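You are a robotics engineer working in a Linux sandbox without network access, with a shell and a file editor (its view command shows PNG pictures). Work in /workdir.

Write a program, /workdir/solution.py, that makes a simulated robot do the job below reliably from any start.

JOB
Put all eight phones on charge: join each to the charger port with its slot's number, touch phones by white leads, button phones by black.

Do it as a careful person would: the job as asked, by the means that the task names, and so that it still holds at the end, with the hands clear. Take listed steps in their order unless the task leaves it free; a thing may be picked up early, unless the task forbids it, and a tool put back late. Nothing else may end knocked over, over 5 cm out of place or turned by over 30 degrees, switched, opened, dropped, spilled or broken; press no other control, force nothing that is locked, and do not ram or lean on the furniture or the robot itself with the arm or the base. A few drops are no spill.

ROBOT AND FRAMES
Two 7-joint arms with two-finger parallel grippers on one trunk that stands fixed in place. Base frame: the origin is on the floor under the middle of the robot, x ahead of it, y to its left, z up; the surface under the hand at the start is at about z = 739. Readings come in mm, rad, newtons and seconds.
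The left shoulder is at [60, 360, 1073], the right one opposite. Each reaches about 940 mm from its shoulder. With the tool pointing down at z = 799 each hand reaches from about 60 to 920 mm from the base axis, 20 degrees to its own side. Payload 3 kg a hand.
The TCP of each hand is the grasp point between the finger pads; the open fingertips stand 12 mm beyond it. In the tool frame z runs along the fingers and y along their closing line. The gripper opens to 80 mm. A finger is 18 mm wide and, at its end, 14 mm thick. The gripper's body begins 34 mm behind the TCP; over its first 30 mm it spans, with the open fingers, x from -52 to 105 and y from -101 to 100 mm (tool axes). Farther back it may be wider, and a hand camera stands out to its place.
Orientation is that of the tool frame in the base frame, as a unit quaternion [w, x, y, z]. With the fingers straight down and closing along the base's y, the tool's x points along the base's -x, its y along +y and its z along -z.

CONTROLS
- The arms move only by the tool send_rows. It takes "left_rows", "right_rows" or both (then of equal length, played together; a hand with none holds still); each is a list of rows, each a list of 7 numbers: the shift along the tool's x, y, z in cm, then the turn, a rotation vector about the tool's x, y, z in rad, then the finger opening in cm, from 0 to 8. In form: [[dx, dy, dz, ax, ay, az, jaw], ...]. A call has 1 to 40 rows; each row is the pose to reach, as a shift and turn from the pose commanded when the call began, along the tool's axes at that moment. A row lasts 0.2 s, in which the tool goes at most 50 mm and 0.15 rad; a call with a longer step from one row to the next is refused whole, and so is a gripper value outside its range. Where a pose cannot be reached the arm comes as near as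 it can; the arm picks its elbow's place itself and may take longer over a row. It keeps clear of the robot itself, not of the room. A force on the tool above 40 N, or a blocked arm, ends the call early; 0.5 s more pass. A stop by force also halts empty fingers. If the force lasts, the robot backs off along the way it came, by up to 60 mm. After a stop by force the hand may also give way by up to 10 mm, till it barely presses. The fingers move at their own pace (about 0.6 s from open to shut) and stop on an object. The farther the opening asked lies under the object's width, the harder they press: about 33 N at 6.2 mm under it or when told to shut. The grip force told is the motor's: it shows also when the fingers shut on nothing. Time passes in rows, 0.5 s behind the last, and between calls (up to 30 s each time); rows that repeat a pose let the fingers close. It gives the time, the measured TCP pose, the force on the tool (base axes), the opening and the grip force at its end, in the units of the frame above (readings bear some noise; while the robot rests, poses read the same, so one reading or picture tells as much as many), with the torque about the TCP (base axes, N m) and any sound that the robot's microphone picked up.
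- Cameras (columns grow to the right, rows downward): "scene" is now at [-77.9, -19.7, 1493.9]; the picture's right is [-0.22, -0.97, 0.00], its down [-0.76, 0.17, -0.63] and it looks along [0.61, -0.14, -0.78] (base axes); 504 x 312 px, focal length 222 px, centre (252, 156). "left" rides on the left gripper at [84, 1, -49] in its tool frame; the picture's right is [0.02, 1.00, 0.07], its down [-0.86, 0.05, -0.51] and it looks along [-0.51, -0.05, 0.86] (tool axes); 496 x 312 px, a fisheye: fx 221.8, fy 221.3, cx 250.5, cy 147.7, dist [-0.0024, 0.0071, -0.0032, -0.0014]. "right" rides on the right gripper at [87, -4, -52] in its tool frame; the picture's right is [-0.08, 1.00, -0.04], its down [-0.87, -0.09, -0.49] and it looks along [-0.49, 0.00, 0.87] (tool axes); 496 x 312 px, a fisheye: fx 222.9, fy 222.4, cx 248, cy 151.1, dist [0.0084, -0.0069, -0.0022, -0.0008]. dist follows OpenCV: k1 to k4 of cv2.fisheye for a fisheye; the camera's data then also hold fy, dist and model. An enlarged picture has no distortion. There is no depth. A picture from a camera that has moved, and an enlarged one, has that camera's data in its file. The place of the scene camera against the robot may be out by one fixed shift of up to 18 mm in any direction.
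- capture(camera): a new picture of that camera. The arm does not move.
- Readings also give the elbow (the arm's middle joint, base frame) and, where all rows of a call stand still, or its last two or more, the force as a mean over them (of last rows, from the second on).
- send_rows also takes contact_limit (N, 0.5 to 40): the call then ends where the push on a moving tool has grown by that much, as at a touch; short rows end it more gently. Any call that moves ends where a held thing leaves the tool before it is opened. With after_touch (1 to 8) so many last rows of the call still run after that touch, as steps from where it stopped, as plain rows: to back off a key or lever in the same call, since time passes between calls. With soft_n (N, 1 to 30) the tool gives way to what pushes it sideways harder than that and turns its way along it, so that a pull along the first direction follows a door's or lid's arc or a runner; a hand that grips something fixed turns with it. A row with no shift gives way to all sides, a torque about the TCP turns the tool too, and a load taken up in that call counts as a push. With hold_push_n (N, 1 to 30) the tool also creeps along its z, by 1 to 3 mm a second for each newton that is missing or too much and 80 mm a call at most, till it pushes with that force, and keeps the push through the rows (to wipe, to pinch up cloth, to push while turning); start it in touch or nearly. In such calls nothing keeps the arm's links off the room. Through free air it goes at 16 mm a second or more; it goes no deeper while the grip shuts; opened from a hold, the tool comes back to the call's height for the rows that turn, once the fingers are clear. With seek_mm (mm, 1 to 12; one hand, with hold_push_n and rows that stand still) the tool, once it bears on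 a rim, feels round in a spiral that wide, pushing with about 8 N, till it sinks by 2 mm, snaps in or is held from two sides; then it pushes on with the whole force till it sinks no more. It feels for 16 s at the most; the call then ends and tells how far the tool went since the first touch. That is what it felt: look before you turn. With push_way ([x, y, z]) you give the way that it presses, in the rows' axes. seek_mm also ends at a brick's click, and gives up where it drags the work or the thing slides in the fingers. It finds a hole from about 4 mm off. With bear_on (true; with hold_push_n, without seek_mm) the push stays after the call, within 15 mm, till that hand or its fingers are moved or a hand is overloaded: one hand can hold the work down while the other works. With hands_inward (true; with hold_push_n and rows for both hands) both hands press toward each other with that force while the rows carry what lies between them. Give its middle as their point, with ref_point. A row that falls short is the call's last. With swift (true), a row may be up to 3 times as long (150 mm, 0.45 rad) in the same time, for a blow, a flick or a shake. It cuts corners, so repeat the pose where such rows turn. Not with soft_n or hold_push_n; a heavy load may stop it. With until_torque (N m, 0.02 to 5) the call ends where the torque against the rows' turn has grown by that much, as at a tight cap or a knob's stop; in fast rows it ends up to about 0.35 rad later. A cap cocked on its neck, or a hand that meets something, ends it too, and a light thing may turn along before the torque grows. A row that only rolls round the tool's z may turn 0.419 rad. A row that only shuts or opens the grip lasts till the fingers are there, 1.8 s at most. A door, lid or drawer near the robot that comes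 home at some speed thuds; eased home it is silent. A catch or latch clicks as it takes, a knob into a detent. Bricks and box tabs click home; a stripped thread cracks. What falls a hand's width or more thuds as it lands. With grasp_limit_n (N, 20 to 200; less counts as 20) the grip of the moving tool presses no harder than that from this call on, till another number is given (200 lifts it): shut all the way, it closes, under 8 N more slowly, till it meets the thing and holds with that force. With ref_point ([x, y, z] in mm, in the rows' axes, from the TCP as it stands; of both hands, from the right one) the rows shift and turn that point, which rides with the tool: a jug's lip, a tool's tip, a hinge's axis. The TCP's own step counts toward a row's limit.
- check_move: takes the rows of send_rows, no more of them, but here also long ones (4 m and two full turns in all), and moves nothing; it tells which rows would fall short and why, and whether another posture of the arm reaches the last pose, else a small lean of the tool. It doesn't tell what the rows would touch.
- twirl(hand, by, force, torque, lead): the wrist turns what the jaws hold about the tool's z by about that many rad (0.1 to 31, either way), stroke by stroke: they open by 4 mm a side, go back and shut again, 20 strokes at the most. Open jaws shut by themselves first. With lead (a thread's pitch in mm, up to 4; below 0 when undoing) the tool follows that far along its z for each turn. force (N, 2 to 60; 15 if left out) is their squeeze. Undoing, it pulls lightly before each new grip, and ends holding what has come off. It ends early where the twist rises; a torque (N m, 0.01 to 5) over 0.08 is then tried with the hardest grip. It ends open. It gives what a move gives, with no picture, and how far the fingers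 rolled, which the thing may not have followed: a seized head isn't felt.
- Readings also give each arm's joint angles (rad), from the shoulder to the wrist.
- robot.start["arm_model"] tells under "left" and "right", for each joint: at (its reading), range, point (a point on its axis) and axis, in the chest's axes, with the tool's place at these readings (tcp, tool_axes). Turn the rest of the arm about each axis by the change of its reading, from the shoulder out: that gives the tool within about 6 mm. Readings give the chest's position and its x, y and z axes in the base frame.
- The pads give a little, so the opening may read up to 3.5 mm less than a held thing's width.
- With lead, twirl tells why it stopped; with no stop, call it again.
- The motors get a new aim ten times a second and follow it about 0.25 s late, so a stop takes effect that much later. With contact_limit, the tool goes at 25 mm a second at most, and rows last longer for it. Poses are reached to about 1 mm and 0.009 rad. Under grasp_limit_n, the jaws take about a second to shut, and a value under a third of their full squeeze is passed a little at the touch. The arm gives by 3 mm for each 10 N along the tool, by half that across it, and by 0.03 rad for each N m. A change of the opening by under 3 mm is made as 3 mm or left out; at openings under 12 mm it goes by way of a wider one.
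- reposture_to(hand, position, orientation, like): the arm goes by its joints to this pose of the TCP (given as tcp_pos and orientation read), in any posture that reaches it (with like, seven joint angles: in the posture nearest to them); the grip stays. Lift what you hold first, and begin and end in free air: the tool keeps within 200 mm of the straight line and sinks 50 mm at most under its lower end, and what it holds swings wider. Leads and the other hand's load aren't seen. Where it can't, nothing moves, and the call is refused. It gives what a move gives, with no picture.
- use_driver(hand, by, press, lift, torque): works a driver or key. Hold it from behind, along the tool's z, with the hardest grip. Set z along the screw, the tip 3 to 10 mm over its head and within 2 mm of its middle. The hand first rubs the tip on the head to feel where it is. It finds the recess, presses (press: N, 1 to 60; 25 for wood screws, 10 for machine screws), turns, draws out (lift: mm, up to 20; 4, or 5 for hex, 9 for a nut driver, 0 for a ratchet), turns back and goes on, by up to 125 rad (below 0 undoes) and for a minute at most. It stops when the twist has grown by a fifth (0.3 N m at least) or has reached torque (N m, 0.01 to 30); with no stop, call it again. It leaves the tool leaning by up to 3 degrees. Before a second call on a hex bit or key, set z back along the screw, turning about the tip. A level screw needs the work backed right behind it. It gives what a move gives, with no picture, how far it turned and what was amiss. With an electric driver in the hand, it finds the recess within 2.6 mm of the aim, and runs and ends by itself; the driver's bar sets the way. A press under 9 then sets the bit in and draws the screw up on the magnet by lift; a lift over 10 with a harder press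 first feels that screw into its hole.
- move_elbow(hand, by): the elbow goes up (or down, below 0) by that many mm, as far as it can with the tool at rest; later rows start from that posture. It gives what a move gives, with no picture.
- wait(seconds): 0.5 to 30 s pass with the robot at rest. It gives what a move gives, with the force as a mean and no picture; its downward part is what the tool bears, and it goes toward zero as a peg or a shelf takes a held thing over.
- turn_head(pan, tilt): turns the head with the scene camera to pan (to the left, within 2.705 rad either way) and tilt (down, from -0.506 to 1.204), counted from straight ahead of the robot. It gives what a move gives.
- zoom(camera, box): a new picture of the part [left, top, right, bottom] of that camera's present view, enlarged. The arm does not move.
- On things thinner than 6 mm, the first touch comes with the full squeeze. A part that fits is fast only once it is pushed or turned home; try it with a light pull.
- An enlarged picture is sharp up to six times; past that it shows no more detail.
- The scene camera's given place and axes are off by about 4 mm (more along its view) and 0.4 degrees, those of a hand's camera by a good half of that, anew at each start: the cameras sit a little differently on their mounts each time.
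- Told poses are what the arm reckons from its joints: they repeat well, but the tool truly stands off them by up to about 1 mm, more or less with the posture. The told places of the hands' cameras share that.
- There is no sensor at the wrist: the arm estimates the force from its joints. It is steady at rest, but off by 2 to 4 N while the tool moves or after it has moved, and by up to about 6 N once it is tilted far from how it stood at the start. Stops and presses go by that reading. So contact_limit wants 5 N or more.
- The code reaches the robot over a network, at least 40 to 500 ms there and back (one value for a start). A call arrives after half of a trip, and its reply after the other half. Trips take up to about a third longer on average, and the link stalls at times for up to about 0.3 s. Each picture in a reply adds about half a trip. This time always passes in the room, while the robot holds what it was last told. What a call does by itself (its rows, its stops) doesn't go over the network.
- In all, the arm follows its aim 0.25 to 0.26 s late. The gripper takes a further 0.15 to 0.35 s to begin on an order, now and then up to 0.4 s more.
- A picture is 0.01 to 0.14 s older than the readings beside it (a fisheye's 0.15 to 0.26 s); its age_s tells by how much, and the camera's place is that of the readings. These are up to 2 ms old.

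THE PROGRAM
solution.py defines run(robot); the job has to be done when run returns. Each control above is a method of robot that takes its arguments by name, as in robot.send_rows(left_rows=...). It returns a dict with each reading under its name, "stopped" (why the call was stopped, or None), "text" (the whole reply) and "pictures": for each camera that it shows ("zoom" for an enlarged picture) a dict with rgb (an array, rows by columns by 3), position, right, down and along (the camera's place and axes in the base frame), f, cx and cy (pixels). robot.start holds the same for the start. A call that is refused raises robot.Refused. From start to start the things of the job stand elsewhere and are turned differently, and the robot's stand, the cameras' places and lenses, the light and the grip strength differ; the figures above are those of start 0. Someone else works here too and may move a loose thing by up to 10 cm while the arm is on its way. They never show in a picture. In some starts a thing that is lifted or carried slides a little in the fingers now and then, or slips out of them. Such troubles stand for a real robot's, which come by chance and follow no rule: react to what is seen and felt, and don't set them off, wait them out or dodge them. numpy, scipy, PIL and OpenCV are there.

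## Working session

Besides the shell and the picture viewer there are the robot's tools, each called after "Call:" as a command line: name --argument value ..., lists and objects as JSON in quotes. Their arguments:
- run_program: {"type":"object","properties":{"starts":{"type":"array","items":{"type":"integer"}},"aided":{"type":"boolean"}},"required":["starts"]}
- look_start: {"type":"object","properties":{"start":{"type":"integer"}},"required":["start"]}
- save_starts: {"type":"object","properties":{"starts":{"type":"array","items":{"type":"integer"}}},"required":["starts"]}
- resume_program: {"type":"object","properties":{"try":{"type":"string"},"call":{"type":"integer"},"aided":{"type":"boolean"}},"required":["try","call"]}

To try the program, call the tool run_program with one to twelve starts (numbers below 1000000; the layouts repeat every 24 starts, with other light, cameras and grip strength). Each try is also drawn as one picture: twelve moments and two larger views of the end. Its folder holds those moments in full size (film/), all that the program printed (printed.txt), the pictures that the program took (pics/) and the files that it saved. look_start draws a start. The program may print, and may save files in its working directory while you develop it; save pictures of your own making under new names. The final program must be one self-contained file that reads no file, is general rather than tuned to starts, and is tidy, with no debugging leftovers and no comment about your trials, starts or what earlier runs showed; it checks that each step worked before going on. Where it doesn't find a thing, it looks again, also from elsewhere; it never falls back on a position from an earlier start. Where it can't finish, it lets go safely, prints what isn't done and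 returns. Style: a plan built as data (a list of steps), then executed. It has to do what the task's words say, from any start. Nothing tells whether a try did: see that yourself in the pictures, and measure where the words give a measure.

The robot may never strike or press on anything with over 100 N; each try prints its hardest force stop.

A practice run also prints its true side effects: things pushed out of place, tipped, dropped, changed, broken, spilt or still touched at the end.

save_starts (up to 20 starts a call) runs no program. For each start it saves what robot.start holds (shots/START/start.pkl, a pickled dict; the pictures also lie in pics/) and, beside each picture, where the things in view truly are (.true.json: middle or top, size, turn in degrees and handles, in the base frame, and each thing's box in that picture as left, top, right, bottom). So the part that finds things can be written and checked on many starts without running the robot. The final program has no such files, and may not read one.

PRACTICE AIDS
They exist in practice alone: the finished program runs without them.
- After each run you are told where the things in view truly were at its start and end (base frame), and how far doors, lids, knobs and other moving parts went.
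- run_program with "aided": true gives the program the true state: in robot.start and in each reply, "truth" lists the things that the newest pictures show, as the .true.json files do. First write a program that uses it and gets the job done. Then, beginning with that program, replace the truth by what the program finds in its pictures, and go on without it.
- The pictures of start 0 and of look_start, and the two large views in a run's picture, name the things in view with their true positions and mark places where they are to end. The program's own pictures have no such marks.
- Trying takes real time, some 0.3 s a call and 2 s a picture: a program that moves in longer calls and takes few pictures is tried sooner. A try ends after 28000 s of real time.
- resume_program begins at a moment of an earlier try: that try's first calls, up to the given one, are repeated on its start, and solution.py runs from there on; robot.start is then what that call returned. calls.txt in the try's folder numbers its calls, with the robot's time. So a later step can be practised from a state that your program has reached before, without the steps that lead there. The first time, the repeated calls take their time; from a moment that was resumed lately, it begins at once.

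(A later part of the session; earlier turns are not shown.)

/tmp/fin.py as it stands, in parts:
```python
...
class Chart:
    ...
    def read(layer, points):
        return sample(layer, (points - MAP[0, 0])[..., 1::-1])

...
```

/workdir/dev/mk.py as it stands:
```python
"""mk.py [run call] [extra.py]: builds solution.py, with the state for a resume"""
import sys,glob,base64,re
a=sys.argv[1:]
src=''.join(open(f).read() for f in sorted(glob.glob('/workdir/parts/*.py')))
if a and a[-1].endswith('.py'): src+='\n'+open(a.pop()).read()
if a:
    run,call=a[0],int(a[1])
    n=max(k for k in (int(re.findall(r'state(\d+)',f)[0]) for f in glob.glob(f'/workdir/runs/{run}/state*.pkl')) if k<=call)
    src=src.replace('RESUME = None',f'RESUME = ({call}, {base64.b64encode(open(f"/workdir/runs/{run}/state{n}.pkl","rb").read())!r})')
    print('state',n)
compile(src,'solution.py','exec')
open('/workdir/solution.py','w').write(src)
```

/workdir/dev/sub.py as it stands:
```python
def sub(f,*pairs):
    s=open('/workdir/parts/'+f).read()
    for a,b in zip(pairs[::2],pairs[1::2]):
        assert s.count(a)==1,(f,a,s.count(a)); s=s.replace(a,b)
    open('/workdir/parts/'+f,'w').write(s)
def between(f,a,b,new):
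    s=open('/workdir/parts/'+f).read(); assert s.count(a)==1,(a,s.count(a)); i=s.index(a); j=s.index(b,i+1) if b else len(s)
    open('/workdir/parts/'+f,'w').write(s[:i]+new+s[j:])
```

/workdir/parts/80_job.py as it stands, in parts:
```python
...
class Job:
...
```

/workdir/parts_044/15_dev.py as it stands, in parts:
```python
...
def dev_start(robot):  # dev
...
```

```bash
cd /workdir && sed -n 330,640p parts/70_handle.py
```

```text
    def offer(roll, from_bench):
        if roll: note("ROLLED", np.degrees(roll))  # dev
        for way, meeting in offers(hold, held_pose(hold.plug, taken, roll), start, place):
            chain = arm.onward(way.through if from_bench else [], way.ending)
            if chain and len(arm.other.postures(taking(meeting))):
                carry(arm, chain, kind)
                note("offered", meeting[0], arm.opening, arm.joints)  # dev
                return meeting
        raise Setback("the hands can't meet")

    kind = hold.plug.kind
    take_hold(arm, hold, kind)
    taken, opening = arm.measured(), arm.opening
    carry(arm, hold.opening[:1], kind)
    pose = offer(roll_in_grip(hold.plug, opening), True)
    settled = arm.opening < opening - 0.8
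    if settled: note("SETTLED")  # dev
    return offer(np.pi / 2 * (arm.opening < kind.thick + 1), False) if settled else pose


def take_over(arm, kind, meeting, way_on):
    """Take the plug from the other hand; returns the postures that lead to the ending of its way on."""
    giver, opening = arm.other, taking(meeting)
    chain = begin(arm, Way(opening, [(meeting[0], plumb(opening[0][1])), *way_on.through], way_on.ending))
    reach_and_close(arm, opening, kind.width + 14, kind)
    giver.glide(jaw=giver.opening + 10, rest=2)
    giver.follow([drawn_back((giver.position, giver.tool))])
    giver.park()
    return chain


# ---------------------------------------------------------------- plugging in

UPRIGHT = np.column_stack([-EZ, -EY, -EX])
PROBES = [(0, 0), (0, 0), (0, 0), (1.3, 0), (-1.3, 0), (0, 1.3), (0, -1.3), (2.6, 0), (-2.6, 0)]
HOVER = 7.0


def poised(mouth, kind, held, depth=0.0):
    """The tool's pose that has the plug upright with its tip that deep in the mouth."""
    roll = np.arctan2(held[1][1, 2], -held[1][1, 1]) if kind.pin_round else 0
    return holding((mouth + (kind.pin - depth) * EZ, UPRIGHT @ turn(EX * roll)), held)


def way_in(mouth, kind, stops):
    """The right hand's last poses: by some places of the plug's tip beside the mouth, down to the seat."""
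    return [shifted(poised(mouth, kind, IN_HAND), stop) for stop in [*stops, -kind.pin * EZ]]


def watch(arm, mouth):
    """Put the left hand where its camera sees a mouth from the side."""
    for azimuth in (1.4, 1.5, 1.25):
        toward = -np.cos(0.45) * heading(azimuth) - np.sin(0.45) * EZ
        across = unit(np.cross(toward, EZ))
        upright = np.column_stack([across, np.cross(toward, across), toward])
        stands = [holding((mouth - distance * toward, upright @ turn(EZ * roll)), (arm.lens_place, arm.lens_axes))
                  for distance in (320, 400) for roll in np.pi + vec(0, 0.8, -0.8, 1.6, -1.6)]
        for stand in stands:
            if arm.travel(arm.postures([stand], WITH_CORDS + [row + ball(0 * EZ, 25) for row in arm.other.bulk()])):
                note("watch", azimuth, stand[0], arm.joints)  # dev
                return
    raise Setback("the left hand can't watch the plug go in")


class Insertion:
    """The right hand seats the plug that it holds, guided by the cameras of both hands."""

    def __init__(self, arm, kind, mouth):
        self.arm, self.kind, self.mouth = arm, kind, mouth
        self.held = IN_HAND
        self.stand_off = (self.tip - mouth)[0]
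        self.in_charger = kind is CHARGER_PLUG
        self.mouth_shows = True   # whether the side view last showed the mouth in its place
        self.background = self.side_view()

    @property
    def tip(self):
        place, axes = nested(self.arm.measured(), self.held)
        return place + self.kind.pin * axes[:, 0]

    @property
    def sunk(self):
        return self.mouth[2] - self.tip[2]

    def poise(self, depth, aside=(0, 0), pace=2):
        self.arm.follow([poised(self.mouth + vec(*aside, 0), self.kind, self.held, depth)], pace=pace)

    def side_view(self):
        return self.arm.other.look(self.mouth + vec(-6, 0, 16), 38)

    def sight(self):
        """See how the plug stands to the mouth, and take that as the way it is held; False if it doesn't show."""
        arm, kind = self.arm, self.kind
        own, side = views = arm.look((self.mouth + self.tip) / 2 + 12 * EZ, 33), self.side_view()
        for view, hand, limits in zip(views, (arm, arm.other), (vec(0, 1.4, 2), vec(2.8, 0, 2.5))):
            errors = hand.sight_errors[self.in_charger]
            if self.sunk < -4:
                found, score = find_rim(view, self.mouth, kind.rim, limits)
                ray = unit(self.mouth - view.place)
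                if score > (0.5 if self.in_charger else 0.37):
                    errors.append(np.cross(ray, np.cross(found - self.mouth, ray)))
                self.mouth_shows = score > 0.37
                note("  mouth", errors[-1], score)  # dev
            view.place, view.keen = view.place - np.median(errors[-3:], 0), True
        side.take_away(self.background)
        pose, roll = nested(arm.measured(), self.held), 0.84 * (arm.opening > kind.width)
        pose, _ = fit_plug([own], kind, pose, vec(11, 3.5, 0, roll, 0, 0.1), vec(5, 1, 1, 1, 1, 3) / 100)
        pose, score = fit_plug(views, kind, pose, vec(1.5, 0.3, 12, 0, 0.6, 0.01), vec(1, 1, 30, 1, 40, 1) / 100, [side])
        if score > 0.55:
            self.held = relative(pose, arm.measured())
        return score > 0.55

    def push_on(self, unloaded, most, travel):
        """Push down step by step till the force has grown that much; True once the plug snaps home."""
        arm = self.arm
        for _ in range(int(travel / 2.5)):
            if ("snap" in arm.heard or np.linalg.norm(arm.force - unloaded) > most or self.sunk > self.kind.pin + 7
                    or not arm.glide(arm.position - 2.5 * EZ, pace=1.5)):
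                break
            note("  push", self.sunk, arm.force, arm.opening)  # dev
        return "snap" in arm.heard

    def rock(self):
        """Tip a jammed plug a little each way, till it slips on; True if it snaps home."""
        arm, sunk = self.arm, self.sunk
        position, tool = arm.position, arm.tool
        pivot = self.tip + position - arm.measured()[0]
        for axis in (EY, -EY, EX, -EX, 0 * EZ):
            tilt = turn(0.045 * axis)
            arm.follow([(pivot + tilt @ (position - pivot), tilt @ tool)], rest=1)
            note("  rock", axis, self.sunk, arm.force)  # dev
            if "snap" in arm.heard or self.sunk > sunk + 1.5:
                break
        return "snap" in arm.heard

    def sweep(self, attempt):
        """Skim the tip over the mouth, to push aside a cord that lies across it; later attempts go farther, both ways."""
        if not self.in_charger:
            way = [(9, -24), (-3, 13)] if attempt % 2 else [(9, 24), (-3, -13)]
        elif attempt % 2:
            way = [(20, 14), (-26, 14), (-26, 3), (0, 2.5)]
        else:
            way = [(-38, 14), (22, 14), (22, 3), (0, 2.5)] if attempt else [(-38, 12), (7, 2.5)]
        for depth, (x, y) in [(-14, way[0]), (-1.4, way[0]), *((-0.8, place) for place in way[1:])]:
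            self.poise(depth, (max(x, self.stand_off), y), pace=6)

    def probe(self, aside, entered):
        """Lower the plug and push, harder once it has entered; True if it snaps home, and is still lightly pressed."""
        arm, pin = self.arm, self.kind.pin
        self.poise(-1.0 if self.in_charger else -1.9, aside)
        aim = 2 * vec(*aside) - (self.tip - self.mouth)[:2]
        self.poise(-1.0 if self.in_charger else -1.3, aim)
        unloaded = arm.force
        self.poise(5, aim, pace=1.5)
        note("  probe", aside, self.sunk, arm.force - unloaded, self.tip - self.mouth)  # dev
        snapped = self.push_on(unloaded, 13, pin + 10) or (entered or self.sunk > 1.2) and (
            self.push_on(unloaded, 18, pin + 5) or self.rock() or self.push_on(unloaded, 27, pin + 3))
        if snapped:
            arm.glide(arm.position - 2 * EZ, pace=1)
            note("SEATED", self.kind.width, aside, self.sunk, (arm.force - unloaded)[2], self.tip - self.mouth)  # dev
        arm.glide(vec(*arm.position[:2], arm.measured()[0][2] - 2.5 * snapped), pace=4)
        return snapped

    def loosen(self):
        """Open the fingers just clear of the plug, away from its neighbour."""
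        arm = self.arm
        arm.glide(arm.position + 0.7 * EY, jaw=max(arm.opening + 3.3, 12.2), rest=2)

    def press_home(self):
        """Press on the back of a plug that stands part of the way in."""
        arm = self.arm
        note("PRESS HOME", self.sunk)  # dev
        height, above = arm.position[2], self.tip + (self.kind.pin + BODY + 2) * EZ - arm.tool @ vec(9, 0, 12)
        self.loosen()
        arm.glide(vec(*arm.position[:2], above[2]), above, pace=5)
        arm.glide(jaw=6.2, rest=3)
        snapped = self.push_on(arm.force, 29, self.kind.pin + 14)
        arm.glide(above, pace=5)
        arm.glide(above - 22 * EX, vec(above[0] - 22, above[1], height), pace=8, jaw=14)
        return snapped

    def hover(self):
        """Bring the plug over the mouth till two sights agree; False if the hand can't seat it as it is held."""
        arm, crowded = self.arm, self.in_charger
        self.sight()
        for _ in range(3):
            place, tool = poised(self.mouth, self.kind, self.held, 0.6 * self.kind.pin)
            askew = np.linalg.norm(self.held[1][:, 0] - IN_HAND[1][:, 0])
            if (place[2] - finger_drop(tool) < self.mouth[2] or askew > (0.6 if crowded else 0.35)
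                    or askew > 0.25 and not arm.can_follow([(place, tool)], -3)):
                note("ASKEW", place, askew)  # dev
                self.held = IN_HAND
                return False
            if crowded and self.tip[0] < self.mouth[0] - 8:
                self.poise(-HOVER, (-18, 2.5), pace=6)
            self.poise(-HOVER, (0, 2.5 * crowded), pace=6)
            expected = self.tip
            if self.sight() and np.linalg.norm(self.tip - expected) < 2.2:
                break
            note("RESIGHT", self.tip - expected)  # dev
        return True

    def seat(self, above, near):
        """From a pose above the mouth, by one near it, bring the plug in; True if it snaps home.

        A phone comes up with a plug that has caught in it, so the hand rises no farther till the mouth shows.
        A plug that is twice found far off is held too badly, and is given up.
        """
        arm, pin, caught, far_off = self.arm, self.kind.pin, False, 0
        arm.heard = ""
        for attempt, aside in enumerate(PROBES):
            if not caught:
                carry(arm, [above, near] if attempt else [near], self.kind)
                if far_off > 1:
                    break
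                if not self.hover():
                    far_off += 1
                    continue
                if attempt or not self.kind.pin_round:
                    self.sweep(attempt)
            if self.probe((0, 0) if caught else aside, caught):
                return True
            felt = self.sunk
            if (felt > max(pin / 2, 3.5) - 2 and self.sight() and max(pin / 2, 3.5) < self.sunk < min(felt + 2, pin + 1)
                    and np.linalg.norm((self.tip - self.mouth)[:2]) < 3):
                return self.press_home()
            note("  no snap, sunk", felt, self.sunk, self.tip - self.mouth)  # dev
            arm.glide(arm.position + (HOVER + np.clip(felt, self.sunk, 12)) * EZ, pace=2)
            far_off += felt > pin + 1
            if not self.in_charger:
                self.sight()
                caught = not self.mouth_shows
                if caught: note("CAUGHT")  # dev
        if caught:
            self.poise(1)
        return caught and self.press_home()

    def let_go(self):
        """Draw the fingers back off the plug, let its cord fall free, and straighten the hand on the way up."""
        arm, in_charger = self.arm, self.in_charger
        if not arm.jaw:
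            self.loosen()
            arm.glide(arm.position + (vec(-30, 0, 6) if in_charger else vec(-20, 0, 4)), pace=8)
        with suppress(Setback):
            arm.other.park()
        for jaw in (38, 59, 80) if in_charger else ():
            arm.glide(arm.position + 12 * EY, jaw=jaw, rest=1)
        self.back_out(*([(-30, 90, 280), (40, -15, 65)] if in_charger else [(-55, 10, 170), (0, 0, 30)]))

    def back_out(self, clear, slack):
        """Go up gently by one shift; where a cord holds the hand back, tip it off at the other, or slip out aside."""
        arm = self.arm
        position, tool = arm.position, arm.tool

        def pose(shift, straightened, yaw=0.0):
            return position + shift, turn(EZ * yaw) @ turn(EY * straightened) @ tool

        def passes(*way):
            return arm.follow([*way, pose(clear, 0.5)], pace=6, contact_limit=7) or not arm.reply["stopped"]

        if passes(pose((-12, 4, 45), 0.1), pose((-26, 10, 128), 0.4)):
            return
        for yaw in (0.3, -0.3, 0.5, -0.5):
            tipped, aside = pose(slack, 0, yaw), pose((-10, np.copysign(150, yaw), 0), 0.5)
            for loose, *way in ([tipped, raised(tipped, 130)], [pose(0, 0.5), aside, raised(aside, clear[2])]):
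                note("HOOKED", arm.position, arm.force)  # dev
                arm.follow([loose], pace=6, jaw=12, contact_limit=12)
                if passes(*way):
                    return
        raise Setback("a cord holds the hand back")


def pull_out(arm, port):
    """Draw a plug out of its port by its sleeve."""
    sleeve = port + vec(-3, 0, BODY + 15.5), attitude(np.pi, 0)
    opening = [shifted(sleeve, shift) for shift in ((-50, 0, 120), (-26, 0, 20), (-26, 0, 0), (0, 0, 0))]
    note("UNPLUG")  # dev
    arm.other.park()
    if not arm.travel(arm.postures(opening)):
        raise Setback("the hand finds no way to the port")
    reach_and_close(arm, opening, 15)
    arm.follow([raised(sleeve, 24)], pace=2)
    if "pop" in arm.heard:
        carry(arm, opening[:1])
    else:
        release(arm)


def plug_in(arm, kind, chain, ending, mouth):
    """Carry the plug in the right hand to a mouth and seat it there."""
    *approach, near, _ = ending
    carry(arm, [*chain, *approach], kind)
    watch(arm.other, mouth)
    insertion = Insertion(arm, kind, mouth)
    seated = insertion.seat(approach[-1], near)
    if seated or arm.jaw:
        insertion.let_go()
    else:
        arm.follow([near, *approach[::-1]])
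    if not seated:
        raise Setback("the plug does not go in")
```

Call:
resume_program --try "035_start66" --call 597

```text
start 66: the program ran to its end; ended at 876 s after 0 calls; force stops 0; side effects: none; picture: runs/045_start66/film.png
truly, at the start (base frame, mm): charging lead middle [626.0, 145.0, 742.0]; charger plug middle [586.0, 41.0, 745.0], turned 170.0 degrees; phone plug middle [628.0, 35.0, 744.0], turned 170.0 degrees; charging lead middle [780.0, 42.0, 742.0]; charging lead middle [551.0, -495.0, 743.0]; charger plug middle [559.0, -379.0, 745.0], turned -13.0 degrees; phone plug middle [600.0, -403.0, 744.0], turned -8.0 degrees; charging lead middle [716.0, -438.0, 742.0]; charging lead middle [462.0, 158.0, 743.0]; charger plug middle [412.0, 59.0, 745.0], turned 164.0 degrees; phone plug middle [451.0, 45.0, 745.0], turned 164.0 degrees; charging lead middle [470.0, 60.0, 743.0]; charger plug middle [425.0, -42.0, 745.0], turned -164.0 degrees; phone plug middle [466.0, -33.0, 745.0], turned -164.0 degrees; charging lead middle [343.0, -453.0, 742.0]; charger plug middle [372.0, -346.0, 745.0], turned -26.0 degrees
truly, at the end (base frame, mm): charging lead middle [626.0, 145.0, 742.0]; charger plug middle [586.0, 41.0, 745.0], turned 170.0 degrees; phone plug middle [628.0, 35.0, 744.0], turned 170.0 degrees; charging lead middle [780.0, 42.0, 742.0]; phone plug middle [801.0, -66.0, 744.0], turned -180.0 degrees; charging lead middle [551.0, -495.0, 743.0]; charger plug middle [559.0, -379.0, 745.0], turned -13.0 degrees; phone plug middle [600.0, -403.0, 744.0], turned -8.0 degrees; charging lead middle [716.0, -438.0, 742.0]; charging lead middle [523.0, -307.0, 851.0]; charger plug middle [523.0, -283.0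, 782.0], turned -94.0 degrees; phone plug middle [610.0, -316.0, 877.0], turned 84.0 degrees; charging lead middle [582.0, -230.0, 840.0]; charger plug middle [526.0, -253.0, 782.0], turned -94.0 degrees; phone plug middle [620.0, -229.0, 876.0], turned 85.0 degrees; charging lead middle [563.0, -170.0, 828.0]
[0 0s] CRASH
Traceback (most recent call last):
  File "solution.py", line 2151, in run
    try: run(robot)  # dev
         ~~~^^^^^^^
  File "solution.py", line 2141, in run
    job, prepared = Job(robot), True
                    ~~~^^^^^^^
  File "solution.py", line 1840, in __init__
    self.arms = self.left, self.right = Arm(robot, "left"), Arm(robot, "right")
                                        ~~~^^^^^^^^^^^^^^^
  File "solution.py", line 533, in __init__
    self.lens = robot.start["pictures"][name]
                ~~~~~~~~~~~~~~~~~~~~~~~^^^^^^
KeyError: 'left'
```

```bash
cd /workdir && python - <<'E'
exec(open('dev/sub.py').read())
sub('parts/80_job.py','''    job, prepared = Job(robot), True
    robot, job, first = dev_start(robot)  # dev
''','''    robot, dev_job, first = dev_start(robot)  # dev
    job, prepared = Job(robot), True
    job = dev_job  # dev
''')
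E
python dev/mk.py 035_start66 597
```

```text
state 597
Traceback (most recent call last):
  File "<stdin>", line 2, in <module>
  File "<string>", line 2, in sub
FileNotFoundError: [Errno 2] No such file or directory: '/workdir/parts/parts/80_job.py'
```

```bash
cd /workdir && python - <<'E'
exec(open('dev/sub.py').read())
sub('80_job.py','''    job, prepared = Job(robot), True
    robot, job, first = dev_start(robot)  # dev
''','''    robot, dev_job, first = dev_start(robot)  # dev
    job, prepared = Job(robot), True
    job = dev_job  # dev
''')
E
python dev/mk.py 035_start66 597
```

```text
state 597
```

Call:
resume_program --try "035_start66" --call 597

```text
start 66: the program ran to its end; ended at 2638 s after 1159 calls; force stops 0; side effects: none; picture: runs/046_start66/film.png
truly, at the start (base frame, mm): charging lead middle [626.0, 145.0, 742.0]; charger plug middle [586.0, 41.0, 745.0], turned 170.0 degrees; phone plug middle [628.0, 35.0, 744.0], turned 170.0 degrees; charging lead middle [780.0, 42.0, 742.0]; charging lead middle [551.0, -495.0, 743.0]; charger plug middle [559.0, -379.0, 745.0], turned -13.0 degrees; phone plug middle [600.0, -403.0, 744.0], turned -8.0 degrees; charging lead middle [716.0, -438.0, 742.0]; charging lead middle [462.0, 158.0, 743.0]; charger plug middle [412.0, 59.0, 745.0], turned 164.0 degrees; phone plug middle [451.0, 45.0, 745.0], turned 164.0 degrees; charging lead middle [470.0, 60.0, 743.0]; charger plug middle [425.0, -42.0, 745.0], turned -164.0 degrees; phone plug middle [466.0, -33.0, 745.0], turned -164.0 degrees; charging lead middle [343.0, -453.0, 742.0]; charger plug middle [372.0, -346.0, 745.0], turned -26.0 degrees
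truly, at the end (base frame, mm): charging lead middle [611.0, -272.0, 857.0]; charger plug middle [533.0, -164.0, 782.0], turned -93.0 degrees; phone plug middle [684.0, -322.0, 914.0], turned 85.0 degrees; charging lead middle [606.0, -213.0, 875.0]; charger plug middle [535.0, -133.0, 782.0], turned -93.0 degrees; phone plug middle [691.0, -235.0, 915.0], turned 86.0 degrees; charging lead middle [612.0, -135.0, 863.0]; charger plug middle [537.0, -103.0, 782.0], turned 86.0 degrees; phone plug middle [699.0, -147.0, 915.0], turned -95.0 degrees; charging lead middle [618.0, -95.0, 862.0]; charger plug middle [540.0, -72.0, 784.0], turned -94.0 degrees; phone plug middle [705.0, -59.0, 914.0], turned -93.0 degrees; charging lead middle [523.0, -307.0, 851.0]; charger plug middle [524.0, -283.0, 782.0], turned -94.0 degrees; phone plug middle [611.0, -316.0, 876.0], turned 84.0 degrees; charging lead middle [582.0, -230.0, 839.0]
```

```bash
cd /workdir; grep -h "touch" runs/046_start66/log.txt | head -20; python dev/mk.py; cp -r parts parts_047
```

```text
[625 916s] touch 0.18 [-1.8  -0.04  1.1 ]
[675 990s] touch -0.04 [-1.82  0.16  1.5 ]
[764 1130s] touch 0.14 [0.18 1.52 2.1 ]
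[843 1250s] touch 0.13 [ 1.62 -0.17  1.  ]
[934 1392s] touch 0.04 [-0.55 -0.64  2.7 ]
[991 1478s] touch 0.24 [0.58 0.25 1.8 ]
[1064 1592s] touch -0.02 [-1.68  0.97  1.  ]
[1088 1633s] touch 0.08 [-0.66 -0.55 -0.7 ]
[1129 1692s] touch 0.24 [0.27 0.42 0.2 ]
[1218 1828s] touch 0.04 [ 1.73 -0.27  1.4 ]
[1309 1959s] touch 0.38 [-2.43  0.31  1.2 ]
[1353 2029s] touch 0.24 [1.07 0.48 1.2 ]
[1441 2164s] touch 0.14 [0.3  0.02 1.5 ]
[1518 2280s] touch -0.12 [-2.09 -0.26  1.1 ]
[1555 2336s] touch 0.78 [-3.07 -0.54  0.7 ]
[1599 2403s] touch 0.24 [-0.32  0.28  1.3 ]
[1687 2538s] touch 0.24 [ 0.08 -1.    1.3 ]
```

Call:
run_program --starts '[84,85,86,87,88,89,90,91,92,93,94,95]'

```text
start 84: the program ran to its end; ended at 2720 s after 1696 calls; force stops 0; side effects: none; picture: runs/047_start84/film.png
truly, at the start (base frame, mm): charging lead middle [577.0, 214.0, 738.0]; charger plug middle [547.0, 107.0, 740.0], turned 175.0 degrees; phone plug middle [589.0, 105.0, 740.0], turned 175.0 degrees; charging lead middle [742.0, 192.0, 738.0]; charger plug middle [705.0, 88.0, 740.0], turned 171.0 degrees; phone plug middle [746.0, 82.0, 740.0], turned 171.0 degrees; charging lead middle [500.0, -434.0, 738.0]; charger plug middle [507.0, -324.0, 740.0], turned -15.0 degrees; phone plug middle [548.0, -336.0, 740.0], turned -15.0 degrees; charging lead middle [687.0, -367.0, 738.0]; phone plug middle [738.0, -271.0, 740.0], turned -17.0 degrees; charging lead middle [438.0, 195.0, 738.0]; charger plug middle [387.0, 97.0, 740.0], turned 163.0 degrees; phone plug middle [426.0, 82.0, 740.0], turned 163.0 degrees; charging lead middle [509.0, 245.0, 738.0]; charger plug middle [460.0, 146.0, 740.0], turned 165.0 degrees
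truly, at the end (base frame, mm): charging lead middle [562.0, -229.0, 867.0]; charger plug middle [497.0, -115.0, 777.0], turned -95.0 degrees; phone plug middle [645.0, -278.0, 910.0], turned 83.0 degrees; charging lead middle [574.0, -160.0, 863.0]; charger plug middle [501.0, -85.0, 777.0], turned -95.0 degrees; phone plug middle [654.0, -190.0, 910.0], turned 84.0 degrees; charging lead middle [581.0, -88.0, 858.0]; charger plug middle [504.0, -55.0, 777.0], turned 85.0 degrees; phone plug middle [664.0, -104.0, 910.0], turned -96.0 degrees; charging lead middle [589.0, -62.0, 881.0]; charger plug middle [508.0, -25.0, 777.0], turned -96.0 degrees; phone plug middle [673.0, -16.0, 909.0], turned -96.0 degrees; charging lead middle [530.0, -257.0, 829.0]; charger plug middle [485.0, -234.0, 777.0], turned -95.0 degrees; phone plug middle [573.0, -270.0, 872.0], turned 84.0 degrees; charging lead middle [537.0, -226.0, 833.0]

start 85: the program ran to its end; ended at 2767 s after 1957 calls; force stops 0; side effects: none; picture: runs/047_start85/film.png
truly, at the start (base frame, mm): charging lead middle [605.0, 113.0, 744.0]; charger plug middle [606.0, 1.0, 744.0], turned -168.0 degrees; phone plug middle [646.0, 11.0, 744.0], turned -166.0 degrees; charging lead middle [751.0, 119.0, 742.0]; charger plug middle [767.0, 9.0, 744.0], turned -161.0 degrees; phone plug middle [807.0, 24.0, 744.0], turned -161.0 degrees; charging lead middle [564.0, -484.0, 743.0]; charger plug middle [574.0, -373.0, 744.0], turned -22.0 degrees; phone plug middle [613.0, -390.0, 744.0], turned -22.0 degrees; charging lead middle [717.0, -542.0, 742.0]; charger plug middle [729.0, -432.0, 744.0], turned -17.0 degrees; phone plug middle [769.0, -446.0, 744.0], turned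 -17.0 degrees; charging lead middle [500.0, 31.0, 742.0]; charger plug middle [431.0, -56.0, 744.0], turned 152.0 degrees; phone plug middle [467.0, -77.0, 745.0], turned 152.0 degrees; charging lead middle [560.0, 145.0, 743.0]
truly, at the end (base frame, mm): charging lead middle [621.0, -279.0, 875.0]; charger plug middle [552.0, -167.0, 782.0], turned -94.0 degrees; phone plug middle [705.0, -326.0, 914.0], turned 86.0 degrees; charging lead middle [622.0, -197.0, 881.0]; charger plug middle [554.0, -139.0, 782.0], turned 86.0 degrees; phone plug middle [712.0, -239.0, 914.0], turned 86.0 degrees; charging lead middle [646.0, -127.0, 876.0]; charger plug middle [556.0, -109.0, 782.0], turned -93.0 degrees; phone plug middle [718.0, -150.0, 914.0], turned 87.0 degrees; charging lead middle [619.0, -80.0, 879.0]; charger plug middle [558.0, -79.0, 782.0], turned 86.0 degrees; phone plug middle [723.0, -63.0, 914.0], turned 86.0 degrees; charging lead middle [597.0, -293.0, 835.0]; charger plug middle [544.0, -289.0, 782.0], turned -93.0 degrees; phone plug middle [633.0, -321.0, 876.0], turned 86.0 degrees; charging lead middle [594.0, -283.0, 838.0]

start 86: the program ran to its end; ended at 2964 s after 1786 calls; force stops 1, the hardest at 40 N; side effects: none; picture: runs/047_start86/film.png
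truly, at the start (base frame, mm): charging lead middle [538.0, 218.0, 751.0]; charger plug middle [502.0, 114.0, 749.0], turned 174.0 degrees; phone plug middle [544.0, 112.0, 749.0], turned 174.0 degrees; charging lead middle [542.0, 283.0, 747.0]; charger plug middle [557.0, 173.0, 749.0], turned -161.0 degrees; phone plug middle [597.0, 188.0, 749.0], turned -161.0 degrees; charging lead middle [507.0, -450.0, 747.0]; charger plug middle [499.0, -339.0, 749.0], turned -6.0 degrees; phone plug middle [540.0, -345.0, 749.0], turned -6.0 degrees; charging lead middle [659.0, -365.0, 747.0]; charging lead middle [310.0, 194.0, 747.0]; charger plug middle [318.0, 83.0, 749.0], turned -165.0 degrees; phone plug middle [359.0, 92.0, 750.0], turned -165.0 degrees; charging lead middle [446.0, 292.0, 747.0]; charger plug middle [437.0, 182.0, 749.0], turned -174.0 degrees; phone plug middle [479.0, 184.0, 750.0], turned -174.0 degrees
truly, at the end (base frame, mm): charging lead middle [526.0, -127.0, 884.0]; charger plug middle [461.0, -39.0, 787.0], turned 91.0 degrees; phone plug middle [625.0, -128.0, 919.0], turned 90.0 degrees; charging lead middle [544.0, -171.0, 864.0]; charger plug middle [461.0, -70.0, 788.0], turned -90.0 degrees; phone plug middle [625.0, -215.0, 919.0], turned 90.0 degrees; charging lead middle [537.0, -40.0, 867.0]; charger plug middle [460.0, -9.0, 787.0], turned -89.0 degrees; phone plug middle [625.0, -39.0, 919.0], turned -89.0 degrees; charging lead middle [570.0, -2.0, 896.0]; charger plug middle [461.0, 22.0, 786.0], turned -89.0 degrees; phone plug middle [623.0, 50.0, 919.0], turned 91.0 degrees; charging lead middle [511.0, -206.0, 838.0]; charger plug middle [461.0, -189.0, 787.0], turned -89.0 degrees; phone plug middle [553.0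, -215.0, 881.0], turned 90.0 degrees; charging lead middle [514.0, -174.0, 843.0]

start 87: the program ran to its end; ended at 3384 s after 1922 calls; force stops 0; side effects: none; picture: runs/047_start87/film.png
truly, at the start (base frame, mm): charging lead middle [504.0, 279.0, 744.0]; charger plug middle [439.0, 189.0, 746.0], turned 155.0 degrees; phone plug middle [477.0, 173.0, 746.0], turned 155.0 degrees; charging lead middle [607.0, 270.0, 744.0]; charger plug middle [561.0, 169.0, 746.0], turned 166.0 degrees; phone plug middle [602.0, 160.0, 746.0], turned 166.0 degrees; charging lead middle [463.0, -377.0, 744.0]; charger plug middle [442.0, -267.0, 746.0], turned 0.0 degrees; phone plug middle [484.0, -270.0, 746.0], turned 0.0 degrees; charging lead middle [535.0, -423.0, 744.0]; charger plug middle [536.0, -312.0, 746.0], turned -11.0 degrees; phone plug middle [577.0, -321.0, 746.0], turned -11.0 degrees; charging lead middle [309.0, 309.0, 747.0]; charger plug middle [274.0, 206.0, 746.0], turned 167.0 degrees; phone plug middle [314.0, 194.0, 746.0], turned 167.0 degrees; charging lead middle [313.0, 211.0, 744.0]
truly, at the end (base frame, mm): charging lead middle [498.0, -151.0, 879.0]; charger plug middle [404.0, -63.0, 785.0], turned -88.0 degrees; phone plug middle [571.0, -205.0, 915.0], turned -89.0 degrees; charging lead middle [495.0, -92.0, 852.0]; charger plug middle [403.0, -33.0, 783.0], turned -87.0 degrees; phone plug middle [569.0, -117.0, 915.0], turned 91.0 degrees; charging lead middle [488.0, 10.0, 889.0]; charger plug middle [402.0, 28.0, 783.0], turned -88.0 degrees; phone plug middle [565.0, 59.0, 916.0], turned -87.0 degrees; charging lead middle [488.0, -61.0, 871.0]; charger plug middle [402.0, -3.0, 783.0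], turned -87.0 degrees; phone plug middle [567.0, -30.0, 916.0], turned -89.0 degrees; charging lead middle [457.0, -204.0, 836.0]; charger plug middle [407.0, -183.0, 783.0], turned -88.0 degrees; phone plug middle [499.0, -207.0, 878.0], turned 91.0 degrees; charging lead middle [461.0, -165.0, 839.0]

start 88: the program ran to its end; ended at 2378 s after 1682 calls; force stops 0; side effects: none; picture: runs/047_start88/film.png
truly, at the start (base frame, mm): charging lead middle [653.0, 168.0, 740.0]; charger plug middle [584.0, 81.0, 742.0], turned 161.0 degrees; phone plug middle [646.0, 54.0, 741.0], turned 163.0 degrees; charging lead middle [752.0, 61.0, 739.0]; charging lead middle [579.0, -504.0, 741.0]; charger plug middle [567.0, -395.0, 742.0], turned -4.0 degrees; phone plug middle [608.0, -400.0, 741.0], turned -4.0 degrees; charging lead middle [721.0, -585.0, 739.0]; charger plug middle [692.0, -478.0, 742.0], turned 4.0 degrees; phone plug middle [734.0, -476.0, 741.0], turned 4.0 degrees; charging lead middle [477.0, 74.0, 740.0]; charger plug middle [453.0, -35.0, 742.0], turned 178.0 degrees; phone plug middle [495.0, -38.0, 742.0], turned 178.0 degrees; charging lead middle [595.0, 107.0, 740.0]; charger plug middle [569.0, -5.0, 742.0], turned 177.0 degrees; phone plug middle [620.0, 0.0, 742.0], turned 172.0 degrees
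truly, at the end (base frame, mm): charging lead middle [609.0, -287.0, 877.0]; charger plug middle [543.0, -182.0, 779.0], turned 85.0 degrees; phone plug middle [691.0, -344.0, 911.0], turned 84.0 degrees; charging lead middle [621.0, -220.0, 856.0]; charger plug middle [546.0, -152.0, 782.0], turned 85.0 degrees; phone plug middle [700.0, -257.0, 911.0], turned 83.0 degrees; charging lead middle [627.0, -77.0, 859.0]; charger plug middle [553.0, -92.0, 779.0], turned -96.0 degrees; phone plug middle [718.0, -81.0, 911.0], turned -96.0 degrees; charging lead middle [624.0, -148.0, 862.0]; charger plug middle [549.0, -122.0, 779.0], turned -95.0 degrees; phone plug middle [709.0, -169.0, 911.0], turned -96.0 degrees; charging lead middle [576.0, -324.0, 831.0]; charger plug middle [531.0, -301.0, 779.0], turned -95.0 degrees; phone plug middle [619.0, -337.0, 873.0], turned 84.0 degrees; charging lead middle [588.0, -280.0, 836.0]

start 89: the program ran to its end; ended at 3186 s after 1933 calls; force stops 1, the hardest at 40 N; side effects: none; picture: runs/047_start89/film.png
truly, at the start (base frame, mm): charging lead middle [495.0, 235.0, 749.0]; charger plug middle [473.0, 131.0, 751.0], turned 176.0 degrees; phone plug middle [488.0, 126.0, 751.0], turned 173.0 degrees; charging lead middle [662.0, 115.0, 749.0]; charger plug middle [641.0, 6.0, 751.0], turned -180.0 degrees; phone plug middle [683.0, 8.0, 751.0], turned -180.0 degrees; charging lead middle [486.0, -421.0, 749.0]; charger plug middle [476.0, -310.0, 751.0], turned -5.0 degrees; phone plug middle [517.0, -316.0, 751.0], turned -5.0 degrees; charging lead middle [681.0, -288.0, 749.0]; charger plug middle [648.0, -183.0, 751.0], turned 7.0 degrees; phone plug middle [690.0, -179.0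, 751.0], turned 7.0 degrees; charging lead middle [252.0, 152.0, 749.0]; charger plug middle [260.0, 41.0, 751.0], turned -165.0 degrees; phone plug middle [301.0, 50.0, 752.0], turned -165.0 degrees; charging lead middle [413.0, 176.0, 749.0]
truly, at the end (base frame, mm): charging lead middle [514.0, -185.0, 879.0]; charger plug middle [424.0, -91.0, 789.0], turned -85.0 degrees; phone plug middle [599.0, -224.0, 921.0], turned -84.0 degrees; charging lead middle [502.0, -126.0, 875.0]; charger plug middle [421.0, -61.0, 789.0], turned -84.0 degrees; phone plug middle [591.0, -136.0, 921.0], turned 95.0 degrees; charging lead middle [519.0, -87.0, 879.0]; charger plug middle [419.0, -31.0, 789.0], turned -84.0 degrees; phone plug middle [584.0, -48.0, 921.0], turned 94.0 degrees; charging lead middle [528.0, -12.0, 877.0]; charger plug middle [417.0, 0.0, 789.0], turned -85.0 degrees; phone plug middle [577.0, 39.0, 921.0], turned 94.0 degrees; charging lead middle [483.0, -223.0, 839.0]; charger plug middle [433.0, -210.0, 789.0], turned -84.0 degrees; phone plug middle [527.0, -230.0, 883.0], turned 95.0 degrees; charging lead middle [476.0, -169.0, 844.0]

start 90: the program ran to its end; ended at 2866 s after 1656 calls; force stops 0; side effects: none; picture: runs/047_start90/film.png
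truly, at the start (base frame, mm): charging lead middle [626.0, 144.0, 738.0]; charger plug middle [586.0, 41.0, 740.0], turned 170.0 degrees; phone plug middle [628.0, 35.0, 740.0], turned 170.0 degrees; charging lead middle [780.0, 41.0, 738.0]; phone plug middle [800.0, -66.0, 740.0], turned -180.0 degrees; charging lead middle [551.0, -495.0, 739.0]; charger plug middle [559.0, -379.0, 740.0], turned -13.0 degrees; phone plug middle [600.0, -403.0, 740.0], turned -8.0 degrees; charging lead middle [716.0, -438.0, 738.0]; charging lead middle [462.0, 158.0, 738.0]; charger plug middle [412.0, 59.0, 740.0], turned 164.0 degrees; phone plug middle [451.0, 45.0, 741.0], turned 164.0 degrees; charging lead middle [470.0, 60.0, 738.0]; charger plug middle [425.0, -42.0, 740.0], turned -164.0 degrees; phone plug middle [466.0, -33.0, 741.0], turned -164.0 degrees; charging lead middle [343.0, -453.0, 738.0]
truly, at the end (base frame, mm): charging lead middle [609.0, -261.0, 858.0]; charger plug middle [533.0, -164.0, 779.0], turned -94.0 degrees; phone plug middle [685.0, -322.0, 910.0], turned 84.0 degrees; charging lead middle [600.0, -227.0, 868.0]; charger plug middle [535.0, -133.0, 778.0], turned -93.0 degrees; phone plug middle [691.0, -235.0, 910.0], turned 86.0 degrees; charging lead middle [605.0, -124.0, 871.0]; charger plug middle [537.0, -103.0, 778.0], turned -94.0 degrees; phone plug middle [699.0, -147.0, 910.0], turned -95.0 degrees; charging lead middle [603.0, -73.0, 870.0]; charger plug middle [540.0, -73.0, 778.0], turned -95.0 degrees; phone plug middle [704.0, -59.0, 910.0], turned -95.0 degrees; charging lead middle [526.0, -305.0, 846.0]; charger plug middle [523.0, -283.0, 778.0], turned -94.0 degrees; phone plug middle [613.0, -317.0, 872.0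], turned 83.0 degrees; charging lead middle [573.0, -227.0, 825.0]

start 91: the program ran to its end; ended at 2538 s after 1758 calls; force stops 0; side effects: none; picture: runs/047_start91/film.png
truly, at the start (base frame, mm): charging lead middle [565.0, 191.0, 751.0]; charger plug middle [534.0, 92.0, 754.0], turned -180.0 degrees; phone plug middle [572.0, 77.0, 753.0], turned -179.0 degrees; charging lead middle [733.0, 202.0, 751.0]; charger plug middle [696.0, 98.0, 754.0], turned 171.0 degrees; phone plug middle [737.0, 92.0, 753.0], turned 171.0 degrees; charging lead middle [483.0, -440.0, 751.0]; charger plug middle [482.0, -329.0, 754.0], turned -10.0 degrees; phone plug middle [523.0, -337.0, 753.0], turned -10.0 degrees; charging lead middle [656.0, -488.0, 751.0]; charger plug middle [658.0, -377.0, 754.0], turned -12.0 degrees; phone plug middle [699.0, -387.0, 753.0], turned -12.0 degrees; charging lead middle [333.0, 99.0, 751.0]; charger plug middle [355.0, -9.0, 754.0], turned -158.0 degrees; phone plug middle [395.0, 4.0, 754.0], turned -158.0 degrees; charging lead middle [475.0, 175.0, 752.0]
truly, at the end (base frame, mm): charging lead middle [537.0, -215.0, 890.0]; charger plug middle [470.0, -107.0, 791.0], turned -95.0 degrees; phone plug middle [616.0, -272.0, 924.0], turned 83.0 degrees; charging lead middle [550.0, -143.0, 867.0]; charger plug middle [473.0, -78.0, 791.0], turned -96.0 degrees; phone plug middle [626.0, -185.0, 923.0], turned 83.0 degrees; charging lead middle [530.0, -107.0, 889.0]; charger plug middle [476.0, -49.0, 791.0], turned -95.0 degrees; phone plug middle [636.0, -98.0, 923.0], turned -96.0 degrees; charging lead middle [560.0, -55.0, 897.0]; charger plug middle [480.0, -18.0, 791.0], turned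 -96.0 degrees; phone plug middle [645.0, -10.0, 923.0], turned -96.0 degrees; charging lead middle [458.0, -262.0, 863.0]; charger plug middle [456.0, -228.0, 791.0], turned -95.0 degrees; phone plug middle [545.0, -264.0, 885.0], turned 82.0 degrees; charging lead middle [508.0, -228.0, 848.0]

start 92: the program ran to its end; ended at 2502 s after 1656 calls; force stops 0; side effects: none; picture: runs/047_start92/film.png
truly, at the start (base frame, mm): charging lead middle [427.0, 264.0, 742.0]; charger plug middle [441.0, 156.0, 743.0], turned -161.0 degrees; phone plug middle [481.0, 166.0, 742.0], turned -160.0 degrees; charging lead middle [544.0, 240.0, 741.0]; charger plug middle [548.0, 129.0, 743.0], turned -167.0 degrees; phone plug middle [589.0, 140.0, 742.0], turned -167.0 degrees; charging lead middle [509.0, -492.0, 741.0]; charger plug middle [460.0, -393.0, 743.0], turned 16.0 degrees; phone plug middle [500.0, -382.0, 742.0], turned 16.0 degrees; charging lead middle [572.0, -463.0, 741.0]; charger plug middle [546.0, -356.0, 743.0], turned 3.0 degrees; phone plug middle [588.0, -355.0, 742.0], turned 3.0 degrees; charging lead middle [275.0, 90.0, 741.0]; charger plug middle [279.0, -21.0, 743.0], turned -167.0 degrees; phone plug middle [320.0, -14.0, 743.0], turned -167.0 degrees; charging lead middle [374.0, 211.0, 741.0]
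truly, at the end (base frame, mm): charging lead middle [499.0, -132.0, 866.0]; charger plug middle [414.0, -66.0, 780.0], turned -88.0 degrees; phone plug middle [579.0, -150.0, 913.0], turned 91.0 degrees; charging lead middle [493.0, -198.0, 867.0]; charger plug middle [414.0, -95.0, 780.0], turned -88.0 degrees; phone plug middle [582.0, -238.0, 912.0], turned 91.0 degrees; charging lead middle [505.0, -19.0, 882.0]; charger plug middle [413.0, -5.0, 780.0], turned -88.0 degrees; phone plug middle [576.0, 26.0, 912.0], turned -88.0 degrees; charging lead middle [495.0, -87.0, 878.0]; charger plug middle [413.0, -35.0, 780.0], turned -87.0 degrees; phone plug middle [577.0, -63.0, 913.0], turned -89.0 degrees; charging lead middle [468.0, -236.0, 833.0]; charger plug middle [417.0, -216.0, 781.0], turned -89.0 degrees; phone plug middle [509.0, -240.0, 875.0], turned 91.0 degrees; charging lead middle [473.0, -198.0, 840.0]

start 93: the program ran to its end; ended at 2669 s after 1819 calls; force stops 1, the hardest at 40 N; side effects: none; picture: runs/047_start93/film.png
truly, at the start (base frame, mm): charging lead middle [463.0, 297.0, 751.0]; charger plug middle [473.0, 187.0, 754.0], turned -164.0 degrees; phone plug middle [513.0, 200.0, 753.0], turned -164.0 degrees; charging lead middle [613.0, 208.0, 751.0]; charger plug middle [659.0, 105.0, 754.0], turned -135.0 degrees; phone plug middle [688.0, 135.0, 753.0], turned -135.0 degrees; charging lead middle [560.0, -388.0, 752.0]; charger plug middle [519.0, -287.0, 754.0], turned 9.0 degrees; phone plug middle [560.0, -276.0, 753.0], turned 10.0 degrees; charging lead middle [647.0, -395.0, 751.0]; charger plug middle [638.0, -284.0, 754.0], turned -6.0 degrees; phone plug middle [680.0, -290.0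, 753.0], turned -6.0 degrees; charging lead middle [327.0, 161.0, 752.0]; charger plug middle [308.0, 52.0, 754.0], turned -179.0 degrees; phone plug middle [350.0, 50.0, 754.0], turned -179.0 degrees; charging lead middle [363.0, 300.0, 752.0]
truly, at the end (base frame, mm): charging lead middle [547.0, -122.0, 884.0]; charger plug middle [456.0, -29.0, 791.0], turned -82.0 degrees; phone plug middle [635.0, -159.0, 924.0], turned 95.0 degrees; charging lead middle [539.0, 5.0, 875.0]; charger plug middle [450.0, 29.0, 791.0], turned -82.0 degrees; phone plug middle [616.0, 16.0, 924.0], turned 94.0 degrees; charging lead middle [537.0, -51.0, 880.0]; charger plug middle [453.0, 0.0, 791.0], turned 97.0 degrees; phone plug middle [625.0, -71.0, 924.0], turned -83.0 degrees; charging lead middle [514.0, 46.0, 880.0]; charger plug middle [447.0, 60.0, 791.0], turned -84.0 degrees; phone plug middle [607.0, 105.0, 924.0], turned -84.0 degrees; charging lead middle [538.0, -158.0, 846.0]; charger plug middle [469.0, -150.0, 791.0], turned -84.0 degrees; phone plug middle [563.0, -166.0, 885.0], turned 97.0 degrees; charging lead middle [503.0, -132.0, 843.0]

start 94: the program ran to its end; ended at 3006 s after 1619 calls; force stops 0; side effects: none; picture: runs/047_start94/film.png
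truly, at the start (base frame, mm): charging lead middle [624.0, 56.0, 733.0]; charger plug middle [581.0, -46.0, 735.0], turned 168.0 degrees; phone plug middle [623.0, -54.0, 734.0], turned 168.0 degrees; charging lead middle [829.0, 39.0, 733.0]; charger plug middle [777.0, -47.0, 735.0], turned 142.0 degrees; charging lead middle [570.0, -587.0, 733.0]; charger plug middle [541.0, -480.0, 735.0], turned 4.0 degrees; phone plug middle [583.0, -478.0, 734.0], turned 4.0 degrees; charging lead middle [694.0, -629.0, 733.0]; charger plug middle [623.0, -545.0, 735.0], turned 30.0 degrees; phone plug middle [660.0, -526.0, 734.0], turned 30.0 degrees; charging lead middle [438.0, 148.0, 733.0]; charger plug middle [432.0, 57.0, 735.0], turned 169.0 degrees; phone plug middle [473.0, 47.0, 735.0], turned 169.0 degrees; charging lead middle [386.0, -27.0, 733.0]; charger plug middle [403.0, -137.0, 735.0], turned -161.0 degrees
truly, at the end (base frame, mm): charging lead middle [594.0, -348.0, 864.0]; charger plug middle [524.0, -243.0, 772.0], turned -94.0 degrees; phone plug middle [676.0, -401.0, 905.0], turned 86.0 degrees; charging lead middle [594.0, -274.0, 860.0]; charger plug middle [526.0, -212.0, 772.0], turned -94.0 degrees; phone plug middle [683.0, -314.0, 905.0], turned -95.0 degrees; charging lead middle [605.0, -136.0, 852.0]; charger plug middle [531.0, -153.0, 772.0], turned -95.0 degrees; phone plug middle [697.0, -138.0, 905.0], turned -95.0 degrees; charging lead middle [606.0, -203.0, 853.0]; charger plug middle [528.0, -183.0, 773.0], turned -94.0 degrees; phone plug middle [690.0, -227.0, 905.0], turned -94.0 degrees; charging lead middle [543.0, -357.0, 844.0]; charger plug middle [517.0, -332.0, 772.0], turned -94.0 degrees; phone plug middle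 [611.0, -308.0, 867.0], turned -95.0 degrees; charging lead middle [561.0, -379.0, 822.0]

start 95: the program ran to its end; ended at 2893 s after 1967 calls; force stops 1, the hardest at 40 N; side effects: none; picture: runs/047_start95/film.png
truly, at the start (base frame, mm): charging lead middle [411.0, 216.0, 739.0]; charger plug middle [448.0, 116.0, 741.0], turned -145.0 degrees; phone plug middle [488.0, 134.0, 740.0], turned -149.0 degrees; charging lead middle [666.0, 210.0, 739.0]; charger plug middle [653.0, 100.0, 741.0], turned -176.0 degrees; phone plug middle [695.0, 104.0, 740.0], turned -176.0 degrees; charging lead middle [512.0, -399.0, 739.0]; charger plug middle [482.0, -293.0, 741.0], turned 5.0 degrees; phone plug middle [524.0, -290.0, 740.0], turned 5.0 degrees; charging lead middle [644.0, -401.0, 739.0]; charger plug middle [657.0, -291.0, 741.0], turned -18.0 degrees; phone plug middle [697.0, -305.0, 740.0], turned -18.0 degrees; charging lead middle [351.0, 192.0, 743.0]; charger plug middle [314.0, 90.0, 741.0], turned 170.0 degrees; phone plug middle [355.0, 80.0, 741.0], turned 170.0 degrees; charging lead middle [326.0, 273.0, 740.0]
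truly, at the end (base frame, mm): charging lead middle [521.0, -85.0, 849.0]; charger plug middle [423.0, -27.0, 778.0], turned 94.0 degrees; phone plug middle [592.0, -105.0, 912.0], turned 93.0 degrees; charging lead middle [512.0, -156.0, 855.0]; charger plug middle [424.0, -57.0, 779.0], turned -87.0 degrees; phone plug middle [597.0, -194.0, 911.0], turned 93.0 degrees; charging lead middle [513.0, -46.0, 875.0]; charger plug middle [421.0, 3.0, 778.0], turned -85.0 degrees; phone plug middle [586.0, -17.0, 910.0], turned -86.0 degrees; charging lead middle [516.0, 19.0, 874.0]; charger plug middle [419.0, 35.0, 778.0], turned -86.0 degrees; phone plug middle [580.0, 71.0, 911.0], turned -86.0 degrees; charging lead middle [494.0, -221.0, 833.0]; charger plug middle [431.0, -176.0, 778.0], turned -85.0 degrees; phone plug middle [525.0, -197.0, 872.0], turned -176.0 degrees; charging lead middle [491.0, -83.0, 831.0]
```

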